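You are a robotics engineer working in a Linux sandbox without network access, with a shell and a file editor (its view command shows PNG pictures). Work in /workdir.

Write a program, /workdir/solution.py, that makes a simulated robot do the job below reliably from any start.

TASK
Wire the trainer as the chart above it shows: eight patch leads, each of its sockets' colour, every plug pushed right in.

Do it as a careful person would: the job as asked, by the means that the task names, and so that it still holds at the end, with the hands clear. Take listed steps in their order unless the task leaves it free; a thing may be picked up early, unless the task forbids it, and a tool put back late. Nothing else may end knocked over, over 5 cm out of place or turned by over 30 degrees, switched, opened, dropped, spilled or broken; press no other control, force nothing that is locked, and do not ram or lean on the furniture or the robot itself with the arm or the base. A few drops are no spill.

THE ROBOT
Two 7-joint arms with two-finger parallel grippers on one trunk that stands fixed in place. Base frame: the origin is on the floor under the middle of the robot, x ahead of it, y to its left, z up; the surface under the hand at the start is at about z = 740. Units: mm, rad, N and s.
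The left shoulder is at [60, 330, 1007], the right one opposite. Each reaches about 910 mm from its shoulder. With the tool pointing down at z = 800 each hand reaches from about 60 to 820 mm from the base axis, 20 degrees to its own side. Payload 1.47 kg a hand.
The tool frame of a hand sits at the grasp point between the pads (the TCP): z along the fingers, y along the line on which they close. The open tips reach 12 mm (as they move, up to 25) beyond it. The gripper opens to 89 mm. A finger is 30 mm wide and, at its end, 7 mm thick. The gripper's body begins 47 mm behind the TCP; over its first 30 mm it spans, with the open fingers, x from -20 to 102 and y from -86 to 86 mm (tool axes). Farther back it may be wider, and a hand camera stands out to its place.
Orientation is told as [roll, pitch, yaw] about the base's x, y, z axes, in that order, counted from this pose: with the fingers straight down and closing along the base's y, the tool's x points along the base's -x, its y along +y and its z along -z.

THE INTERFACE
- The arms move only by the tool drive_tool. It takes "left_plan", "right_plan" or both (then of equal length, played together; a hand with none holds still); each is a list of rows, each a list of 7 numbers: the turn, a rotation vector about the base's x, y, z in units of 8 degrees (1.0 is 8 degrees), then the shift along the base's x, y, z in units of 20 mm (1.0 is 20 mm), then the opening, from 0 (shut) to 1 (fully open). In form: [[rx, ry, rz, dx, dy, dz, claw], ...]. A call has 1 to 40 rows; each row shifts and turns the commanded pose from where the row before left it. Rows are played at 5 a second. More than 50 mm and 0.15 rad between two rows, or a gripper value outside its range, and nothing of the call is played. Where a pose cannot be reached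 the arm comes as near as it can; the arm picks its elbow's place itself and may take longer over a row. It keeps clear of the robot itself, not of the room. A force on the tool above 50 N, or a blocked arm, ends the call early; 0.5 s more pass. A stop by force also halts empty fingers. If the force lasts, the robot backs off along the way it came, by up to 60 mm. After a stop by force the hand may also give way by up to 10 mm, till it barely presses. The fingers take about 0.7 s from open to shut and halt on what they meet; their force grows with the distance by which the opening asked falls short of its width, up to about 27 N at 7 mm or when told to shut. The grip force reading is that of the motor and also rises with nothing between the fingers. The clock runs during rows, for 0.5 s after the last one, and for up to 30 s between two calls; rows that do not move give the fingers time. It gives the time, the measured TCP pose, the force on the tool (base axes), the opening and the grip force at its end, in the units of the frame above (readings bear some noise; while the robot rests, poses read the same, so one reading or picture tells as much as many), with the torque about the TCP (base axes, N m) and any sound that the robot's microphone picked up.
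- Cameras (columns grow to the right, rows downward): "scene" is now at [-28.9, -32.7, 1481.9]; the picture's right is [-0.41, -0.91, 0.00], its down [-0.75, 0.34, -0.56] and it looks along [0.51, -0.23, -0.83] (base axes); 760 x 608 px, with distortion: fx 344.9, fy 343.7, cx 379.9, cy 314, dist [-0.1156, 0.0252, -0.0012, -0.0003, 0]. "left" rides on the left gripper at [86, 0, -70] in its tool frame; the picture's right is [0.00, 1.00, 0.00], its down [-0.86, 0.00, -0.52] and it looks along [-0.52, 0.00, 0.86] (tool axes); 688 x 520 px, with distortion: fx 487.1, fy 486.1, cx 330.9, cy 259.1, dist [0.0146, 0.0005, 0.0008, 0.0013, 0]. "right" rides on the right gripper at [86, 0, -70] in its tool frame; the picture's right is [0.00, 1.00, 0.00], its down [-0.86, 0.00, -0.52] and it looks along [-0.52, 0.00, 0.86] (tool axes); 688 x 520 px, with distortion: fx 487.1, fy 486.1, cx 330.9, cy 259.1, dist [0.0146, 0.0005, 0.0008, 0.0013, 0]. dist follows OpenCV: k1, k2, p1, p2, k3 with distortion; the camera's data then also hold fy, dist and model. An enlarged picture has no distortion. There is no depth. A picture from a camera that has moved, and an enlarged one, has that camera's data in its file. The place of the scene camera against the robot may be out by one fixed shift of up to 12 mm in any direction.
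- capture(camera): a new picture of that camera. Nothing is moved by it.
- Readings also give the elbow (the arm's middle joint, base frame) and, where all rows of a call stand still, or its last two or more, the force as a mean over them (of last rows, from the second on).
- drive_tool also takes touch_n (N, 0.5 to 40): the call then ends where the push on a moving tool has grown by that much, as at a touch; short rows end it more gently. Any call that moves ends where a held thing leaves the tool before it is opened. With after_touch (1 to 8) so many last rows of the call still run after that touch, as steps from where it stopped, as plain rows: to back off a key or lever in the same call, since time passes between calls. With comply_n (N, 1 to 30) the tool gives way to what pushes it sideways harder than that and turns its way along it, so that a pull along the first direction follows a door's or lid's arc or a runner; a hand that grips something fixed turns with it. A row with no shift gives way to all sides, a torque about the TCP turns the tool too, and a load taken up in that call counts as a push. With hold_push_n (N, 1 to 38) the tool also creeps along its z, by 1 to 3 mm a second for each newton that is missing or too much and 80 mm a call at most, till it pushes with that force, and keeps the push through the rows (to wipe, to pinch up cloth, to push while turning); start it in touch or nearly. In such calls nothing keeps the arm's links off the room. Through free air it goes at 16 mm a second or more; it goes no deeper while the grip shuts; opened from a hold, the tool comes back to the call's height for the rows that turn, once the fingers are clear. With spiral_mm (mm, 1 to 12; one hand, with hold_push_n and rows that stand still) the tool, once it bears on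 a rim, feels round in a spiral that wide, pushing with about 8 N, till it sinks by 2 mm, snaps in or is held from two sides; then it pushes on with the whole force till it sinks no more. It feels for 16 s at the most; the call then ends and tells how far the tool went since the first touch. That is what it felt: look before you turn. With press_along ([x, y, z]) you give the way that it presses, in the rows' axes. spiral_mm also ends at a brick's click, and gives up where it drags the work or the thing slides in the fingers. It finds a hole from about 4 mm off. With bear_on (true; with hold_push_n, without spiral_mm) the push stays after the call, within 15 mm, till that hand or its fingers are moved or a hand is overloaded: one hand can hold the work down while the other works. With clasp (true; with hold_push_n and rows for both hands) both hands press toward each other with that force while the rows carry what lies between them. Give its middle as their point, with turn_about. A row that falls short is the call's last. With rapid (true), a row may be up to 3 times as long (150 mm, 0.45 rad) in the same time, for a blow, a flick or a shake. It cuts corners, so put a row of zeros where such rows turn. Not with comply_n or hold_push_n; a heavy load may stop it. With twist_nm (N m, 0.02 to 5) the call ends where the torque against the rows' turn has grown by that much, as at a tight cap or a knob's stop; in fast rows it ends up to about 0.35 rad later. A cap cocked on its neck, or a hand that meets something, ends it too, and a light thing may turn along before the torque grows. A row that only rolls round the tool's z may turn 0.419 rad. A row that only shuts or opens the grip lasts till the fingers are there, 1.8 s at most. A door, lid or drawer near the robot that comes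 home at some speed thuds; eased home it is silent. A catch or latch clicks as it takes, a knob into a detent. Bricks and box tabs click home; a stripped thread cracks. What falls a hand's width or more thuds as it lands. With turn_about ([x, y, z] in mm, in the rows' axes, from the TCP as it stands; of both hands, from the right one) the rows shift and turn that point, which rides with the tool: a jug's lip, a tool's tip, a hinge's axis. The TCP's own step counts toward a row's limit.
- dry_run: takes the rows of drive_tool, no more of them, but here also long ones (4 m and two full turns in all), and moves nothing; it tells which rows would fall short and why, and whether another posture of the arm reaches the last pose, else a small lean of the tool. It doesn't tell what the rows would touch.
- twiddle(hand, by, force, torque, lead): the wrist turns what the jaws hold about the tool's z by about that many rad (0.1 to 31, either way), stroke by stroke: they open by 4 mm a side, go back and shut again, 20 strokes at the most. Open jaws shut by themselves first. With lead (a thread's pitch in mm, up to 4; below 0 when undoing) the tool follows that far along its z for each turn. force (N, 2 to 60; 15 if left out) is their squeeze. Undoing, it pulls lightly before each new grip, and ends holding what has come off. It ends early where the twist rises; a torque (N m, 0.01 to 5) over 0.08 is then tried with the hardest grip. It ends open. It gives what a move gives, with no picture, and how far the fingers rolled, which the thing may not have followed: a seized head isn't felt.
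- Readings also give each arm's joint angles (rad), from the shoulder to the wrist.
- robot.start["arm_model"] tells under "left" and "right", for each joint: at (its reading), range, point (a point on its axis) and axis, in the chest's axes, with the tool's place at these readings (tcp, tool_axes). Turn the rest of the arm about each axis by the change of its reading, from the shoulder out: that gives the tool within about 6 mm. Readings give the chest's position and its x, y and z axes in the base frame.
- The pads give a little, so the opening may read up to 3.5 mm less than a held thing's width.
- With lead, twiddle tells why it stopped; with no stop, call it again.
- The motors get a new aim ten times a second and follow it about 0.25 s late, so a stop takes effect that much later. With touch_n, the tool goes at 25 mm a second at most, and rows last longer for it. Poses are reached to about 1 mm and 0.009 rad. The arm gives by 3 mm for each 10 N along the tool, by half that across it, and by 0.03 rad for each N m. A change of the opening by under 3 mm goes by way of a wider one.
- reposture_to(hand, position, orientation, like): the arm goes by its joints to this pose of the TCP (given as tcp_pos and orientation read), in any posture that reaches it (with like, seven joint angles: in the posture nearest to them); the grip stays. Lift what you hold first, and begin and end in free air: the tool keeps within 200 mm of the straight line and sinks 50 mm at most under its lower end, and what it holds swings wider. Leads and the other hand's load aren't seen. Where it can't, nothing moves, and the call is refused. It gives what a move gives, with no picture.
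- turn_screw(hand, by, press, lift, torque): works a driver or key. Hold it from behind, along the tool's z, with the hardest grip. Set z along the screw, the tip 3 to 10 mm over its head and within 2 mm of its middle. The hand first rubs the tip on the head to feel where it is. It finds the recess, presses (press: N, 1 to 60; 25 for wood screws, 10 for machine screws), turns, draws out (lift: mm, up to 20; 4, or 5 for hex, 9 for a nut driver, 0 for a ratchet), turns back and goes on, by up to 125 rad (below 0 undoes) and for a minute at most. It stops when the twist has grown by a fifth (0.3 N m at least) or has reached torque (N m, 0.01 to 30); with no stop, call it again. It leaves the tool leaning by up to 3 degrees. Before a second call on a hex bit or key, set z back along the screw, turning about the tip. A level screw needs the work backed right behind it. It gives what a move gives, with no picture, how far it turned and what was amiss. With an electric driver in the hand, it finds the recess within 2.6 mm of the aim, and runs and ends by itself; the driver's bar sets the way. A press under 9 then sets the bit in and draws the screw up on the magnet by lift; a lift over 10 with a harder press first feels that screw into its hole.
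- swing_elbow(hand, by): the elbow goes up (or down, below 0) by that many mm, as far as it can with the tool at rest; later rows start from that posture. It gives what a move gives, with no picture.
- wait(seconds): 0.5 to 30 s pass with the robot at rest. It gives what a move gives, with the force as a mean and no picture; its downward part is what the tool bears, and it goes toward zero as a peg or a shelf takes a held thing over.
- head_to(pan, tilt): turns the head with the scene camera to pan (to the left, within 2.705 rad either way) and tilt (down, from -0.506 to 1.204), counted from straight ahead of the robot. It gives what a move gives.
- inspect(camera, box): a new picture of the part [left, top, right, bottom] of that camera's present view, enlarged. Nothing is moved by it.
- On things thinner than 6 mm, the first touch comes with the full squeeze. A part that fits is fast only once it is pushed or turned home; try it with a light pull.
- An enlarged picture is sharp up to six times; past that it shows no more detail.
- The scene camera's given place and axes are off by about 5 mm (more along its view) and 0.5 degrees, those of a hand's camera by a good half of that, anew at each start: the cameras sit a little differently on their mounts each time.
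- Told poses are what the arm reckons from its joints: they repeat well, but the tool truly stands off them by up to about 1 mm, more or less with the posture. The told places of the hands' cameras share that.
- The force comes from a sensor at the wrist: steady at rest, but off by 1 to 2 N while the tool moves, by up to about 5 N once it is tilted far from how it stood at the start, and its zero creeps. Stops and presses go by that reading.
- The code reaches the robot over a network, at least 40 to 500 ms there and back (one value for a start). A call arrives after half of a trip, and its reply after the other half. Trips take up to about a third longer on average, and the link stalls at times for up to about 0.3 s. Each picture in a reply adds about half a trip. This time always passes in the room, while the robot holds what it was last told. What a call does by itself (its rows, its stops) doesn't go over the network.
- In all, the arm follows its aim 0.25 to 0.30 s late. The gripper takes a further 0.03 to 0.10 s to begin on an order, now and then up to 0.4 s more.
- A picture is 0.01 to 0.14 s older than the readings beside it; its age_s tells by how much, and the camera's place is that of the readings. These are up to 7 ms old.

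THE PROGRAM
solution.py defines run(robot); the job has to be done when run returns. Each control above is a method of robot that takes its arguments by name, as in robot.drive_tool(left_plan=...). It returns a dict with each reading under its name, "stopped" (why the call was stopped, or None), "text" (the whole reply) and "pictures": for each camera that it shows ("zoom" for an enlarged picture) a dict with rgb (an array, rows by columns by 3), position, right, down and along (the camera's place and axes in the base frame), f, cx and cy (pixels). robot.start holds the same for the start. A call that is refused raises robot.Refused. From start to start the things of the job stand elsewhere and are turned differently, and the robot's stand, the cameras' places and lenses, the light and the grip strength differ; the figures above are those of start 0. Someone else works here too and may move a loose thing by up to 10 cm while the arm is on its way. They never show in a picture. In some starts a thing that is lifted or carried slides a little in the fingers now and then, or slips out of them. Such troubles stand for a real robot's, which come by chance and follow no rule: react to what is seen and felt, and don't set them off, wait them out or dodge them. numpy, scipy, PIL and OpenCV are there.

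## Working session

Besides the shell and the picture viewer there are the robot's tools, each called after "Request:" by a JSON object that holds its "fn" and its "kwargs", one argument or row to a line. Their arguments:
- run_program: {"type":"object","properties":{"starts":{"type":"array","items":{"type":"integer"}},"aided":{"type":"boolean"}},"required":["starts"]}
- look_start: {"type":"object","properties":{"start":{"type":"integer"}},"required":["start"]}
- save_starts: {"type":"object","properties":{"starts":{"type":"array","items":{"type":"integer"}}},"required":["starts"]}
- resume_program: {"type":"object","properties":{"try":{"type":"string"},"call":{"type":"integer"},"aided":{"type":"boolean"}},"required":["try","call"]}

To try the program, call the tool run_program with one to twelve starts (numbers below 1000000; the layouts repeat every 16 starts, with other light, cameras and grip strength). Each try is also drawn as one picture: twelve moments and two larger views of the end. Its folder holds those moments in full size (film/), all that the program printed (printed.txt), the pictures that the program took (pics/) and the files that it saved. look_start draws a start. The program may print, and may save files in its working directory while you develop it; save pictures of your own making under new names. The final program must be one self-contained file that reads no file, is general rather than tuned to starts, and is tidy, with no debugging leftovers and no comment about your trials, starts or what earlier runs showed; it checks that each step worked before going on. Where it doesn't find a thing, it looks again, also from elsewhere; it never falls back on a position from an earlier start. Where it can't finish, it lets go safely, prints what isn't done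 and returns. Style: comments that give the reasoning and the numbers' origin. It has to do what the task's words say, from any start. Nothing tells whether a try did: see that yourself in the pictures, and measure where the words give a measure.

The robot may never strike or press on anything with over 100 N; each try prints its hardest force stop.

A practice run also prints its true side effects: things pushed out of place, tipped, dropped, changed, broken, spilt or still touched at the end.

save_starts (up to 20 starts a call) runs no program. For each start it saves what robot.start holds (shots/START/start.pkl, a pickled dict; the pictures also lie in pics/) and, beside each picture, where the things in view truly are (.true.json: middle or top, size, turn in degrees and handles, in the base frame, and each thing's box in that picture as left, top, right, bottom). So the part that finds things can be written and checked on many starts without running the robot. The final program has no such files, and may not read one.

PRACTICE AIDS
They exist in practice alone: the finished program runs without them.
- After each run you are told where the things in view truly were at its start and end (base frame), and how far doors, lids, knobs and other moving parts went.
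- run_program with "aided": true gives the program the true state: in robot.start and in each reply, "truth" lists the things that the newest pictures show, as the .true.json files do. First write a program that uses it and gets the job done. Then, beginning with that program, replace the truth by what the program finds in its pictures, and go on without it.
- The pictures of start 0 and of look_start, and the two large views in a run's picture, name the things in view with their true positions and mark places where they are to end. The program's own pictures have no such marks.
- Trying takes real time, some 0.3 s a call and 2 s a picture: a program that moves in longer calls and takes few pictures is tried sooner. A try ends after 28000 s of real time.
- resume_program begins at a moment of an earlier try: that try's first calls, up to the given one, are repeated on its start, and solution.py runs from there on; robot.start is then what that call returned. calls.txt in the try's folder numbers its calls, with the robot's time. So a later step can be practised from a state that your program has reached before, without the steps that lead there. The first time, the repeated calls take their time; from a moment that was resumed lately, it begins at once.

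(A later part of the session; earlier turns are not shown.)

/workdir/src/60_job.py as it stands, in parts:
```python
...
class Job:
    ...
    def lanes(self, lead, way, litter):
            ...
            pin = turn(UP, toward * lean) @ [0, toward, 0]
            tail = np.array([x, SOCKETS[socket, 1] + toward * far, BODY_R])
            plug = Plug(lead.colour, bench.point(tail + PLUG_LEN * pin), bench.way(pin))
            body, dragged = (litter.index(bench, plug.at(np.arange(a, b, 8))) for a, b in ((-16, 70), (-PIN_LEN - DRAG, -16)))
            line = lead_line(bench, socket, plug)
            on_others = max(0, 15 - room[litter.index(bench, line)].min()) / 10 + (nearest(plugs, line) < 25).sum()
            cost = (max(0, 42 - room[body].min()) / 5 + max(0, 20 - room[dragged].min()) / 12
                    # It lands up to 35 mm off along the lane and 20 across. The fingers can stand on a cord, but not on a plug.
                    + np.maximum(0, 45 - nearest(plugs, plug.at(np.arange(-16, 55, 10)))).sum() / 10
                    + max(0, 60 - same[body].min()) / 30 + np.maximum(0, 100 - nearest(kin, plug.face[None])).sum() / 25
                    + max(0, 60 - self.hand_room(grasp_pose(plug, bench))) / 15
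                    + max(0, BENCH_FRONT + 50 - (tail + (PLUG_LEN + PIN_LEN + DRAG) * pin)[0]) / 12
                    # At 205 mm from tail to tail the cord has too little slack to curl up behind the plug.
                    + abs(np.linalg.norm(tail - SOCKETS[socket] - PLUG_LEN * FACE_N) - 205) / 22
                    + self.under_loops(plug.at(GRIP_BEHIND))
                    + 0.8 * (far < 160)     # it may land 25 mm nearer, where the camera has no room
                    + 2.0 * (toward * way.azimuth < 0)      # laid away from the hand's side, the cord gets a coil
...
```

```bash
cd /workdir && sed -n 420,720p src/60_job.py
```

```text
            self.tried.append(place)
            self.take(plug, grip, plan)
            self.carry(plan.hand, plug, poses)
            self.put_down(plan.hand, shifted(poses[-1], -16 * UP))
            return place
        return None

    def pull_cord(self, end, near, places):
        """Where a plug can't be gripped or isn't in sight: pinch the cord that runs on from the plug
        `end`, near a point, lift it and lay it along one of the places. Returns that place, or None."""
        rig, bench = self.rig, self.bench
        spot = np.maximum(bench.local((near + end.face) / 2)[:2], [-80, -np.inf])
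        view = self.survey(spot)[0]
        stretches = bare_cords(view, bench, self.plugged, end.colour, near) if view else []
        if stretches:
            tails = [Plug(end.colour, s.at(-way * PLUG_LEN), way * s.pin) for s in stretches for way in (1, -1)]
            misfits = np.reshape(cord_misfits(view, end, tails, 0), (-1, 2)).min(1)
            DEV_log("stretches", [(bench.local(s.face)[:2].round().tolist(), round(float(m), 1)) for s, m in zip(stretches, misfits)])  # DEV
            stretches = ([s for s, misfit in zip(stretches, misfits) if misfit < min(misfits.min() + 5, 30)]
                         or [s for s in stretches if max(bench.local([s.face, near])[:, 0]) < BENCH_FRONT + 35])
        # Upright fingers pinch best. Leaning ones do it with their corner, 12 mm from their middle.
        pinches = sorted(((k / 2 + abs(slant - 90) / 15 + abs(twist) / 25, stretch.turned(twist + flip, 0),
                           Grip(slant, 0, 12 * np.sign(slant - 90)))
                          for k, stretch in enumerate(stretches[:6]) for slant in (90, 75, 105, 60, 120)
                          for twist in (0, -25, 25, -50, 50) for flip in (0, 180) if slant != 90 or abs(twist) < 50),
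                         key=lambda o: o[0])
        for hand, (_, stretch, grip) in itertools.product(self.hands(spot[1]), pinches):
            if self.failures(stretch) or self.plan_taking(hand, stretch, grip).cost > 7:
                continue
            grasp, length = grasp_pose(stretch, bench, grip), min(np.linalg.norm(stretch.face - near) + 30, 150)
            for place in self.least_turned(places, near - stretch.face)[:6]:
                # The plug hangs, touches down with its pin and falls over as the hand draws back.
                onward = [shifted(grasp, (point - stretch.face) * [1, 1, 0] + height * UP) for point, height in (
                    (stretch.face, 60), (place.at(-PIN_LEN), length + 15), (place.at(length - PIN_LEN), 30))]
                plan = self.plan_taking(hand, stretch, grip, onward)
                if plan.cost < 7:
                    DEV_log("pull cord", end.colour, bench.local(stretch.face), "to", bench.local(place.face), place.pin, tuple(grip), plan.cost)  # DEV
                    self.tried.append(place)
                    self.take(stretch, grip, plan, cord=True)
                    rig.drive(hand, onward, 125, touch_n=4.0)
                    rig.grip(hand, OPEN)
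                    return place
        return None

    def set_aside(self, hand, lead):
        """Lay the held plug on the bench, in front of the trainer."""
        rig, bench, anchor = self.rig, self.bench, self.anchor(lead)
        pose = rig.pose(hand)
        rise = READY - bench.local(pose[0])[2]
        if rise > 20:
            self.go(hand, [shifted(pose, rise * UP)], 25, touch_n=6.0)
        berths = self.berths(lead, self.litter)
        for place in self.least_turned(berths, pose[1] @ self.held.pin + 2 * pose[1][:, 2]):
            target = grasp_pose(place, bench, squared(self.grip))
            plan = rig.plan(hand, [shifted(target, 130 * UP), shifted(target, 16 * UP)])
            root = place.face if anchor is None else self.tail(anchor)
            if plan.cost < 9 and np.isfinite(rig.swivel_costs(rig.joints(hand)[None], plan, root)).any():
                lead.free = place
                rig.swivel(plan, root)
                self.go(hand, [shifted(target, 16 * UP)], 25, touch_n=6.0)
                self.put_down(hand, target)
                return
        raise Setback("the %s hand can't lay its plug flat" % hand)

    def let_go(self, hand, lead):
        """Where the hand can't be turned to lay its plug flat, it lets go as low as it gets."""
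        rig, bench = self.rig, self.bench
        x, _, z = bench.local(rig.pose(hand)[0])
        clear = shifted(rig.aim[hand], bench.way([min(0, -170 - x), 0, max(0, 180 - z)]))
        rig.drive(hand, [clear], 25, touch_n=6.0)
        rig.drive(hand, [shifted(rig.aim[hand], -bench.local(clear[0])[2] * UP)], 25, touch_n=3.0)
        lead.free = Plug(lead.colour, rig.pose(hand)[0], clear[1] @ self.held.pin)
        rig.grip(hand, OPEN)

    # ---- sockets ----

    def way_in(self, socket, hand):
        """The best way for a hand into a socket, between the plugs already there, or None. It comes
        to the lower row from the side, and to the upper one from half above."""
        held, options = usual_hold(None), []
        for azimuth in (90, 80, 70, 55, 47, 40, 33, 25, 15, 0, -20, -38, -55, -70, -80):
            way = WayIn(self.bench, hand, socket, azimuth * SIDE[hand])
            fingers, body = way.room(self.plugged - {socket}), self.hand_room(way.pose(held, -PIN_LEN))
            misses = sum((w.socket, w.hand) == (socket, hand) and abs(w.azimuth - way.azimuth) < 12 for w in self.missed)
            if fingers > (2.5 if socket < 8 else -1):
                way.cost = (abs(abs(azimuth) - (35 if socket < 8 else 80)) / 20 + 3 * (azimuth < 0) + misses
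                            + max(0, 8 - fingers) / 4 + max(0, 12 - body) / 3)
                options.append(way)
        best = None
        for way in sorted(options, key=lambda w: w.cost):
            if way.cost < (best.cost if best else 12):
                way.plan = self.rig.plan(hand, [way.entry(), *way.in_and_out(held)], keep=30)
                way.cost += way.plan.cost
                best = way if way.cost < (best.cost if best else 12) else best
        DEV_log("way in", socket, hand, best and (round(best.cost, 1), best.azimuth))  # DEV
        return best

    def ways_in(self, socket):
        ways = [way for way in (self.way_in(socket, hand) for hand in HANDS) if way]
        if not ways:
            raise Setback("neither hand can get at socket %d" % socket)
        return sorted(ways, key=lambda way: way.cost)

    def line_up(self, way):
        """From the standoff, measure the socket and how the plug sits in the fingers."""
        rig, hand = self.rig, way.hand
        bench, held, likely = self.near.get(hand, self.bench), None, usual_hold(self.held.colour, self.grip)
        free = [s for s in range(16) if s not in self.plugged and np.linalg.norm(SOCKETS[s] - SOCKETS[way.socket]) < 130]
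        # The lead's own cord may hide the socket; a step to the side uncovers it.
        for aside in (0, 13, -13):
            self.go(hand, [way.standoff(self.held, aside)], 80)
            self.check_hold(hand)
            view = rig.look(hand)
            held = held or gripped_plug(view, rig.pose(hand), likely)
            rings = ring_pixels(view, bench, self.colours, free)
            if rings:
                bench = self.near[hand] = refit_bench(bench, [(view, rings)], free_yaw=False)
            way.hole = bench.point(SOCKETS[way.socket])
            if way.socket in rings:
                way.hole = view.on_plane(rings[way.socket], way.hole, way.out)[0]
            DEV_log("rings", list(rings), "bench", bench.origin - self.bench.origin, "hole", way.hole - bench.point(SOCKETS[way.socket]))  # DEV
            if held and (way.socket in rings or len(rings) > 3):
                break
        good = held and abs(slant_of(held) - SLANT) < 15
        # Where the plug can't be made out it most likely sits badly; only the next time is it the light.
        if not good and all(other.socket != way.socket for other in self.missed):
            raise Setback("the %s plug sits badly in the fingers" % likely.colour)
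        self.held = held if good else likely

    def tip(self, way):
        """The held pin's tip from the socket's mouth: how deep in, how far back, how far aside."""
        position, axes = self.rig.pose(way.hand)
        return np.array([-way.out, way.back, way.aside]) @ (position + axes @ self.held.at(-PIN_LEN) - way.hole)

    def probe(self, way, hops):
        """Feel for the socket at each of the offsets in turn. Returns the one at which the pin went in.
        The pin is lifted between tries, since sliding it over the face turns the plug in the fingers."""
        rig, hand, clear = self.rig, way.hand, 9.0
        for hop in hops:
            self.go(hand, [way.pose(self.held, clear, *hop)], 60)
            before = self.tip(way)  # DEV
            # A pin that misses stops dead at the face; one that is in slides on with 2 to 3 N.
            rig.drive(hand, [way.pose(self.held, -9, *hop)], 9, touch_n=6.0)
            DEV_log("probe", hop, "from", before, "to", self.tip(way), "F", np.array([-way.out, way.back, way.aside]) @ rig.force(hand))  # DEV
            self.check_hold(hand)
            if self.tip(way)[0] > 5:
                return hop
            clear = 4.5 - self.tip(way)[0]
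            self.go(hand, [way.pose(self.held, clear, *hop)], 40)
        return None

    def push(self, way, hop, zero):
        """Push the plug on in steps, till it has snapped in and bears well over the 10 N that this takes,
        or bears 24 N, or something stands on the face. Returns whether it does: the pin, if it hasn't gone
        on at all by then, or the fingers' corners, where the hold was short or they have slid along the
        plug. The arm yields sideways under the load, which would wedge the pin, so each step takes back what it
        has yielded; much of that gets a step of its own."""
        rig, hand, on_face = self.rig, way.hand, False
        tip = first = self.tip(way)
        aim = np.r_[tip[0], hop]
        for _ in range(10):
            off = np.clip(hop - tip[1:], -2, 2)
            aim += np.r_[4 * (np.linalg.norm(off) < 1.6), 0.8 * off]
            if not rig.drive(hand, [way.pose(self.held, -aim[0], *aim[1:])], 12):
                break
            tip, load, snapped = self.tip(way), (rig.force(hand) - zero) @ way.out, "snap" in rig.sounds
            DEV_log("stage", "snap" in rig.sounds, aim, tip, "F", np.array([-way.out, way.back, way.aside]) @ (rig.force(hand) - zero))  # DEV
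            on_face = tip[0] > PIN_LEN + 4.3 + self.grip.behind - GRIP_BEHIND or load > 24 and tip[0] < first[0] + 2 and not snapped
            if on_face or load > (14 if snapped else 24):
                break
        rig.drive(hand, [way.pose(self.held, -self.tip(way)[0], *hop)], 25)
        DEV_log("push", "snap" in rig.sounds, self.tip(way), "F", np.array([-way.out, way.back, way.aside]) @ (rig.force(hand) - zero))  # DEV
        return on_face

    def hold_anew(self, way, hop):
        """With the pin in the socket and the fingers open: take the plug where it is usually held. One that
        is only half in may have sagged, and is then sought further down the face."""
        rig, hand, depth = self.rig, way.hand, min(self.tip(way)[0], PIN_LEN - 1)
        self.held, self.grip = Plug(self.held.colour, self.held.at(self.grip.behind - GRIP_BEHIND), self.held.pin), USUAL
        for sag in (0, 6):
            if sag:
                rig.grip(hand, RELEASE + 5)
            self.go(hand, [shifted(way.pose(self.held, -depth, *hop), self.bench.way(-sag * FACE_UP))], 20)
            rig.grip(hand, 0)
            if self.holding(hand):
                break
        self.check_hold(hand)

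    def seat(self, way, hop, zero):
        """Push a plug whose pin has found the socket right in, and let go. Where the fingers meet the face
        first, they take a fresh hold further back."""
        rig, hand, short = self.rig, way.hand, self.grip.behind < GRIP_BEHIND
        for count in range(5):
            on_face, snapped = self.push(way, hop, zero), "snap" in rig.sounds
            if on_face and not snapped and count == 0 and not short:
                break       # the pin may be beside the socket, so the plug mustn't be let go
            rig.grip(hand, RELEASE)
            DEV_truth(self, way)  # DEV
            if snapped and (not on_face or count > 0):
                return
            self.hold_anew(way, hop)
        raise Setback("the %s plug didn't snap into socket %d" % (self.held.colour, way.socket))

    def plug_in(self, way):
        # The socket takes a pin from a little under 2 mm off.
        for hops in ([(1.8, 0), (-1.8, 0), (0, 1.8), (0, -1.8)], [(2.2, 2.2), (-2.2, -2.2), (2.2, -2.2), (-2.2, 2.2)]):
            self.line_up(way)
            self.rig.sounds, zero = self.rig.sounds.replace("snap", ""), self.rig.force(way.hand)
            hop = self.probe(way, [(0, 0)] + hops)
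            if hop:
                return self.seat(way, hop, zero)
        raise Setback("the pin didn't go into socket %d" % way.socket)

    def insert(self, way):
        """From the entry: put the held plug right in and let go, or else bring it back there."""
        rig, hand = self.rig, way.hand
        try:
            self.plug_in(way)
        except Setback:
            self.missed.append(way)
            if self.holding(hand):
                self.go(hand, [way.pose(self.held, 12), way.standoff(self.held), way.entry()], 60)
            raise
        self.set_plugged(self.plugged | {way.socket})
        seen, clear = way.way_out(rig.aim[hand])
        self.go(hand, [seen], 90)
        rig.look(hand)  # DEV
        self.go(hand, [clear], 130, opening=OPEN)

    def check_sockets(self):
        """Look down on the trainer, and strike off the sockets that have lost their plug: those whose
        place is bare from each of two sides."""
        rig, lost, seen = self.rig, set(self.plugged), set()
        rig.sounds = ""
        for aside in (40, -40):
            for hand in self.hands() if lost else ():
                self.begin(hand)
                # The fingers hide what lies beyond the middle of the picture.
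                view = rig.look_at(hand, self.bench.point([50, aside, FACE_Z]), 400, (15, 25, 5))
                if view:
                    fingers, plugs = hull_mask(view, view.fingers), {s: seated_plug(self.bench, s) for s in lost}
                    DEV_log("sockets", " ".join("%d:%.2f" % (s, coloured(view, p, COLOURS)) for s, p in plugs.items()))  # DEV
                    shown = {s for s, p in plugs.items() if view.shows(p.at(25), 10) and not view.sample(fingers, p.rims()[None]).any()}
                    lost -= {s for s in shown if coloured(view, plugs[s], COLOURS) > 0.45}
                    seen |= shown
                    break
        self.set_plugged(self.plugged - (lost & seen))

    # ---- a lead's first end ----

    def plan_lead(self, lead, plug, way, seconds):
        """Plan to lift a lead by this lying plug, lay the other one where it can be taken to the
        second socket, and go into the first. Returns the best Laying, or None."""
        bench, best = self.bench, None
        # Lifted from over it, the other plug leaves the bench without a swing; but the reach may be too short for that.
        mate = (self.litter.joined(bench, plug)[1] + [plug])[0]
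        for inward in (0, 70, 140):
            lift = lifting_poses(bench, plug, mate.face - bench.way([inward, 0, 0]))
            plan = self.plan_taking(way.hand, plug, USUAL, lift) if lift else Plan.none(way.hand)
            if plan.cost < 6:
                break
        else:
            return None
        # The hanging plug is lower than the trainer and its cords, so it goes round the corner.
        x = bench.local(plan.pose[0])[0]
        round_corner = [shifted(plan.pose, bench.way([-150 - x, 0, 0]))] if x > -110 else []
        plan = self.rig.extend(plan, round_corner)
        for cost, free in self.lanes(lead, way, self.litter.without(bench, plug)):
            if best and cost > best.cost - 0.5 or plan.cost == np.inf:
                break
            # If it can't be taken from there by the usual grip, it will cost a change of grip.
            cost += min(6, *(self.plan_carrying(free, second, way.socket).cost + (second.hand != way.hand)
                             for second in seconds)) / 3
            # The plug is headed halfway between the wall and the way it will point in the socket, if it
            # can be: from there the hand swivels to the socket without putting a curl in the cord.
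            for heading in HEADINGS:
                pin = bench.way(turn(UP, -np.sign(way.azimuth) * heading)[:, 0])
                lay = laying_poses(bench, free, pin) + [hanging_pose(bench, way.ready(free), pin, READY)]
                whole = self.rig.link(self.rig.extend(plan, lay), way.plan, free.at(PLUG_LEN))
                total = cost + whole.cost / 2 + 0.8 * (heading != HEADINGS[0])
                if whole.cost < 9 and (best is None or total < best.cost):
                    best = Laying(total, whole, lift, round_corner + lay[:1], lay[1:], free)
                if whole.cost < 2:
                    break
        return best

    def loose_plugs(self, lead):
        """The plugs of a lead's colour that belong to no plugged lead, in one part of the bench after
        another. The side of its socket comes first."""
        # The fingers hide what lies beyond the middle of a picture, so each search is from other places.
        side, (dx, dy) = np.sign(SOCKETS[lead.lower, 1]), self.rig.rng.uniform(-45, 45, 2) * (lead.setbacks > 0)
        spots = [(x + dx, (y + dy) * side) for x, y in ((-40, 290), (130, 330), (-150, 330), (-130, 0), (30, 520), (-110, -230), (100, -330))]
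        if lead.free:       # a lead was on its way to the socket
            spots.insert(0, (-140, (SOCKETS[lead.lower, 1] + self.bench.local(lead.free.face)[1]) / 2))
        for spot in spots:
            found = self.survey(spot)[1]
            for other in self.waiting(lead.colour):
                if not any(other.free.matches(p) for p in self.litter.plugs):
                    self.find_free_plug(other)
            found = [p for p in found if p.colour == lead.colour and p.outline > 0.55 and not self.owned(p)]
            if found:
```

```bash
cd /workdir && sed -n 720,971p src/60_job.py; cat dev/devlib.py
```

```text
            if found:
                yield sorted(found, key=self.awkwardness)

    def awkwardness(self, plug):
        """A lead whose other plug is free too lies on top. Those near the sockets go first, as that
        clears the strip where free plugs are laid."""
        x, y = self.bench.local(plug.face)[:2]
        return (6 * (1 - plug.outline) + 2 * self.failures(plug) + abs(y) / 200 + max(0, x + 100) / 100
                + sum(min(crowding(mate)[0], 60) / 25 for mate in self.litter.joined(self.bench, plug)[1][:1]))

    def choose_laying(self, lead, plugs, ways, seconds):
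        """The best way to begin a lead by one of these plugs, as (plug, grip, way in, Laying), or None."""
        best = (np.inf, None)
        options = [(self.awkwardness(plug) + cost + way.cost / 2, plug, grip, way)
                   for plug in plugs if self.failures(plug) < 3 for cost, grip in self.grips(plug) for way in ways]
        for cost, plug, grip, way in sorted(options, key=lambda o: o[0]):
            laying = cost < best[0] - 1.5 and self.plan_lead(lead, plug, way, seconds)
            if laying and cost + laying.cost / 2 < best[0]:
                best = (cost + laying.cost / 2, (plug, grip, way, laying))
        return best[1]

    def bring_out(self, plugs, usable):
        """None of these plugs can be taken as it lies: move one to a place at which it can, else to any."""
        return (any(self.move_plug(plug, self.places(plug), test) for test in (usable, bool) for plug in plugs)
                or any(self.pull_cord(plug, plug.face, self.places(plug)) for plug in plugs))

    def first_end(self, lead):
        ways, seconds = self.ways_in(lead.lower), self.ways_in(lead.upper)
        for found in self.loose_plugs(lead):
            choice = self.choose_laying(lead, found, ways, seconds)
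            if choice:
                break
            if self.bring_out(found, lambda place: any(self.plan_lead(lead, place, way, seconds) for way in ways)):
                raise Setback("a lead had to be moved first")
        else:
            raise Setback("no %s lead could be taken" % lead.colour)
        plug, grip, way, laying = choice
        DEV_log("lay", self.bench.local(plug.face), round(laying.cost, 1), self.bench.local(laying.free.face), laying.free.pin, "heading", laying.lay[0][1] @ usual_hold(None).pin)  # DEV
        self.take(plug, grip, laying.plan)
        self.carry(way.hand, plug, laying.lift)
        self.litter, lead.free = self.litter.without(self.bench, plug), laying.free
        self.begun = [other for other in self.begun if other is not lead] + [lead]
        self.go(way.hand, laying.over, 150, gently=True)
        self.go(way.hand, laying.lay, 110)
        self.litter.add(self.bench, laying.free)
        self.rig.swivel(way.plan, laying.free.at(PLUG_LEN))
        self.insert(way)
        # Before anything else is laid beside it, it is noted where the free plug came to lie.
        if self.next_lead() is not lead:
            self.find_free_plug(lead)

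    # ---- a lead's second end ----

    def find_free_plug(self, lead):
        """Note where the free plug of a lead with one plug in lies. False if it isn't found.

        Other plugs of its colour may lie near it. It is one that wasn't known as a loose lead's, to
        which the cord can be traced from the socket, and near where it should be. Waiting leads of the
        same colour claim their own plugs by the same signs. Doubts count as mm off that place: 150 is
        the most for a sure plug, and 300 for any."""
        bench, loose = self.bench, [p for p in self.litter.plugs if not self.owned(p)]

        def doubts(owner, view, found):
            seated = seated_plug(bench, self.anchor(owner), lead.colour)
            return [min(150, np.linalg.norm(p.face - owner.free.face)) + 100 * (1 - p.outline) + 4 * min(misfit, 25)
                    + any(p.matches(q) for q in loose) * (60 if misfit < 25 else 1000)
                    + 1000 * (np.linalg.norm(p.at(PLUG_LEN) - seated.at(PLUG_LEN)) > CORD_LEN + 10)
                    for p, misfit in zip(found, cord_misfits(view, seated, found))]

        # The fingers hide what lies beyond the middle of a picture, so that is aimed at the socket's row.
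        x, y = SOCKETS[self.anchor(lead), 0] - 50, SOCKETS[self.anchor(lead), 1]
        middle = (y + bench.local(lead.free.face)[1]) / 2
        best = (300, None)
        for spot, distance, tilts in (((x, middle), 370, (10, 25)), ((x, middle), 440, (30, 15)),
                                      ((x, y + 90), 470, (10, 25)), ((x, y - 90), 470, (10, 25))):
            view, found = self.survey(spot, distance, tilts=tilts)
            found = [p for p in found if p.colour == lead.colour and p.outline > 0.5]
            if found:
                owners = self.waiting(lead.colour)
                table = np.array([doubts(owner, view, found) for owner in owners])
                table = np.where(table < [[300 if owner is lead else 150] for owner in owners], table, 300)
                DEV_log("free plug doubts", [o.lower for o in owners], table.round().tolist())  # DEV
                for i, j in zip(*linear_sum_assignment(table)):
                    DEV_log("free plug", owners[i].lower, bench.local(found[j].face), found[j].pin, "expected", bench.local(owners[i].free.face), owners[i].free.pin)  # DEV
                    if table[i, j] < 150:
                        owners[i].free = found[j]
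                    if owners[i] is lead and table[i, j] < best[0]:
                        best = (table[i, j], found[j])
            # A doubtful plug is accepted only when all pictures have shown no better one.
            if best[0] < 150:
                break
        lead.free = best[1] or lead.free
        return best[1] is not None

    def tail(self, socket):
        return seated_plug(self.bench, socket).at(PLUG_LEN)

    def carrying_poses(self, plug, way):
        return [shifted(grasp_pose(plug, self.bench), 40 * UP), hanging_pose(self.bench, way.ready(plug), plug.pin, READY)]

    def plan_carrying(self, plug, way, anchor):
        """A plan for taking the free plug of the lead in socket `anchor` to another socket."""
        if camera_room(self.bench, plug, anchor) < 12:
            return Plan.none(way.hand)
        plan = self.plan_taking(way.hand, plug, USUAL, self.carrying_poses(plug, way))
        return self.rig.link(plan, way.plan, self.tail(anchor))

    def take_as_it_lies(self, plug, ways, anchor):
        """Take a free plug by the usual grip. Returns it and its way in, or None if there is no room for that."""
        best = (np.inf, None)
        options = [(cost + way.cost / 2 + (way.hand in self.rig.parked) / 2, grip, way)
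                   for cost, grip in self.grips(plug) for way in ways if cost < 4 and not self.failures(plug)]
        for cost, grip, way in sorted(options, key=lambda o: o[0]):
            plan = self.plan_carrying(plug, way, anchor) if cost < best[0] - 0.5 else Plan.none(way.hand)
            if plan.cost < 9 and cost + plan.cost / 2 < best[0]:
                best = (cost + plan.cost / 2, (grip, way, plan))
        if best[1]:
            grip, way, plan = best[1]
            self.take(plug, grip, plan)
            return plug, way
        return None

    def take_by_berth(self, lead, ways, berths):
        """Take a free plug by a steep grip, and change to the usual one at a berth. Returns the plug as it lay
        there and its way in, or None if there is no way."""
        rig, plug, anchor = self.rig, lead.free, self.anchor(lead)
        for way in sorted(ways, key=lambda way: way.cost + (way.hand in rig.parked)):
            for place, grip, poses, plan in self.moves(plug, berths, lambda place: self.plan_carrying(
                    place, way, anchor).cost < 6, [way.hand], to_change=True):
                onward = [grasp_pose(place, self.bench), *self.carrying_poses(place, way)]
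                plan = rig.link(rig.extend(plan, onward), way.plan, self.tail(anchor))
                if plan.cost < 9:
                    DEV_log("berth", plug.colour, self.bench.local(plug.face), plug.pin, "to", self.bench.local(place.face), place.pin, tuple(grip), plan.cost)  # DEV
                    self.tried.append(place)
                    self.take(plug, grip, plan)
                    self.carry(way.hand, plug, poses)
                    self.litter, lead.free = self.litter.without(self.bench, plug, 0), place
                    self.change_grip(way.hand, place)
                    return place, way
        return None

    def second_end(self, lead):
        anchor, bench = self.anchor(lead), self.bench
        found = self.find_free_plug(lead)
        plug, ways = lead.free, self.ways_in(lead.upper + lead.lower - anchor)
        rest = self.litter.without(bench, plug, 0)
        berths = self.berths(lead, rest)
        taken = found and (self.take_as_it_lies(plug, ways, anchor) or self.take_by_berth(lead, ways, berths))
        if not taken:
            place = found and self.move_plug(plug, berths, lambda place: any(
                self.plan_carrying(place, way, anchor).cost < 6 for way in ways))
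            # A plug that isn't in sight most likely hangs over the bench's edge. Held by its cord,
            # a plug can be laid only near its socket, and the cord then springs it 20 mm further out.
            near = plug.face if found else bench.point([BENCH_FRONT - 120, SOCKETS[anchor, 1], 0])
            place = place or self.pull_cord(seated_plug(bench, anchor, lead.colour), near, self.berths(lead, rest, (30, 55), -195))
            if place:
                self.litter, lead.free = rest, place
            else:
                lead.setbacks += 2      # nothing has changed, so there is little hope in looking again
            raise Setback("the free %s plug couldn't be taken as it lay" % lead.colour)
        plug, way = taken
        poses = self.carrying_poses(plug, way)
        if cord_overhead(self.rig.look(way.hand)):
            # As the hand turns, the cord would hook on to the camera and pull its other plug out. Drawn nearly
            # straight, it slips off sideways; and the turn is made by feel.
            pull = (plug.at(PLUG_LEN) - self.tail(anchor)) * [1, 1, 0]
            taut = shifted(self.rig.aim[way.hand], (CORD_LEN - 40) * unit(pull) - pull)
            poses = [taut, shifted(taut, 100 * UP), poses[-1], way.entry()]
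            DEV_log("cord overhead", pull)  # DEV
        self.carry(way.hand, plug, poses)
        self.litter = rest
        self.rig.swivel(way.plan, self.tail(anchor))
        self.insert(way)

    # ---- the whole job ----

    def agenda(self):
        """The leads that wait with one plug in, the last laid first, and the others in the order of their lower
        sockets: the two middle ones, then the right half outward and the left. So each hand comes in over
        empty sockets."""
        todo = [lead for lead in self.leads if not {lead.upper, lead.lower} <= self.plugged and lead.setbacks < PATIENCE]
        waiting = [lead for lead in reversed(self.waiting()) if lead in todo]
        return waiting, sorted((lead for lead in todo if lead not in waiting), key=lambda lead: LOWER_ORDER.index(lead.lower))

    def next_lead(self):
        """A lead is finished as soon as its loop will cover no empty socket and no other lead lies on it."""
        waiting, fresh = self.agenda()
        ready = [lead for lead in waiting[:1] if not any(other.lower in lead.span for other in fresh)]
        return (ready + fresh + [None])[0]

    def get_clear(self, lead):
        """After a setback: put down what is held, and take the fingers out of the leads."""
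        rig = self.rig
        for hand in set(HANDS) - rig.parked:
            for step in (self.set_aside, self.let_go):
                if self.holding(hand):
                    self.attempt(step, hand, lead, tidy=False)
            if rig.claw[hand] == 0:
                rig.grip(hand, RELEASE)
            if self.bench and self.bench.gap(rig.pose(hand)[0]) < 130:
                self.withdraw(hand)

    def withdraw(self, hand):
        """Draw the fingers back along themselves and lift them, by feel, since one may be in a loop of cord.
        Where that holds them, they try again a little to each side."""
        rig, pose = self.rig, self.rig.aim[hand]
        for aside in (0, 30, -30):
            start = shifted(pose, aside * pose[1][:, 1] + abs(aside) / 2 * UP)
            back = shifted(start, -70 * pose[1][:, 2] + 10 * UP)
            if rig.drive(hand, [start, back, shifted(back, 40 * UP)], 125, touch_n=5.0):
                break

    def attempt(self, step, *args, tidy=True):
        """Do a step. False after a setback."""
        try:
            step(*args)
            return True
        except Exception as setback:
            DEV_log("SETBACK", setback if isinstance(setback, Setback) else "BUG " + __import__("traceback").format_exc())  # DEV
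            self.trouble = setback
            if tidy:
                self.attempt(self.get_clear, *(args or [None]), tidy=False)
            return False

    def wire(self):
        while self.next_lead():
            lead = self.next_lead()
            DEV_log("=== lead", lead.upper, lead.lower, self.anchor(lead))  # DEV
            lead.setbacks += not self.attempt(self.first_end if self.anchor(lead) is None else self.second_end, lead)
            DEV_shot(self)  # DEV
            # A plug that is pulled out pops.
            if "pop" in self.rig.sounds or not self.next_lead():
                self.attempt(self.check_sockets)

    def run(self):
        if all(any(self.attempt(step) for _ in range(3)) for step in (self.find_bench, self.learn_chart)):
            # The right hand works first, and may lay a plug on the left: see what lies there.
            self.attempt(self.survey, (-80, 230), tidy=False)
            self.wire()
        for hand in HANDS if self.bench else ():
            any(self.attempt(self.park, hand, tidy=False) for _ in range(2))
        DEV_shot(self)  # DEV
        empty = sorted(set(range(16)) - self.plugged)
        if empty:
            print("Not done: no plug in " + ", ".join("%s socket %d" % (("upper", "lower")[s // 8], s % 8 + 1) for s in empty)
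                  + " (counted from the left). Last trouble: %s." % self.trouble)
        else:
            print("All eight leads are in.")


def run(robot):
    Job(robot).run()
import time, pickle
np.set_printoptions(precision=2, suppress=True, linewidth=170)
DEV = {"t": time.time(), "t0": time.time(), "n": 0, "verbose": True}
def DEV_log(*a):
    with open(DEV.get("file", "log.txt"), "a") as f: print(f"[{DEV['n']} {DEV.get('clock', 0):.0f}s {time.time()-DEV['t0']:.0f}r]", *a, file=f)
def DEV_call(rig, name, args, reply):
    DEV["n"] += 1; DEV["name"]=name; t = time.time(); c = rig.now.get("clock", 0)
    if reply.get("pictures"):
        keep = {k: v for k, v in rig.now.items() if k not in ("pictures", "arm_model", "text")}
        keep["pictures"] = {k: {**p, "rgb": cv2.imencode(".jpg", p["rgb"][..., ::-1], [1, 97, cv2.IMWRITE_JPEG_SAMPLING_FACTOR, cv2.IMWRITE_JPEG_SAMPLING_FACTOR_444])[1]} for k, p in reply["pictures"].items()}
        keep["mounts"] = {h: (m.eye, m.axes) for h, m in getattr(rig, "mounts", {}).items()}
        b = getattr(rig, "bench", None); keep["bench"] = b and (b.origin, b.yaw)
        pickle.dump(keep, open(f"c{DEV['n']:04d}.pkl", "wb"))
    if DEV["verbose"] or reply.get("stopped"):
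        h = args.get("hand") or ("left" if "left_plan" in args else "right" if "right_plan" in args else None)
        if h: DEV_log("   ", name, h, f"{c-DEV.get('clock',0):.1f}s {t-DEV['t']:.1f}r", rig.pose(h)[0], "F", rig.force(h), "w", rig.width(h), "q", rig.joints(h), (reply.get("stopped") or "").replace("the force on the tool changed by as much as was asked; the commanded pose now lies on the row's line, as far along as the tool got","TOUCH")[:300],
            [l for l in reply.get("text","").splitlines() if not l.startswith(("left_","right_","chest","head ","clock","truth","stopped"))] or "")
    DEV["t"] = t; DEV["clock"] = c
def DEV_err(rig,hand):
    p,a=rig.pose(hand); q,b=rig.aim[hand]
    with open("err.txt","a") as f: print(DEV['n'],DEV['name'],*(p-q).round(2),round(np.degrees(angle_between(a,b)),2),round(float(np.linalg.norm(rig.force(hand))),1),int(bool(rig.now.get("stopped"))),file=f)
def DEV_shot(job):
    rig=job.rig
    if "box" not in DEV:
        v=View(rig.picture("scene")); uv=v.project(job.bench.point([[x,y,z] for x,z in ((-260,0),(70,180)) for y in (-330,330)]))
        DEV["box"]=[*np.maximum(uv.min(0),0),*np.minimum(uv.max(0),v.size)]
    rig.zoom(DEV["box"]); DEV_log("shot")
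def DEV_truth(job,way):
    if "truth" not in job.rig.robot.start or not DEV.get("truth"): return
    r=job.rig.robot.capture(camera=way.hand); hole=job.bench.point(SOCKETS[way.socket])
    t=[x for x in r.get("truth",[]) if x["name"].endswith("plug") and np.linalg.norm(np.array(x["centre"])-hole)<30]
    DEV_log("truth",way.socket,[(x["centre"],x.get("foot_top_z"),x.get("tilt")) for x in t])
```

```bash
cd /workdir && sed -i 's|np.arange(-16, 55, 10)))).sum() / 10|np.arange(-16, 55, 10)))).sum() / 14|' src/60_job.py && grep -n "sum() / 14" src/60_job.py && ./build.sh && python dev/undef.py && rm -rf src_v7 && cp -r src src_v7 && python -c "import solution"
```

```text
349:                    + np.maximum(0, 45 - nearest(plugs, plug.at(np.arange(-16, 55, 10)))).sum() / 14
unused ['__init__']
```

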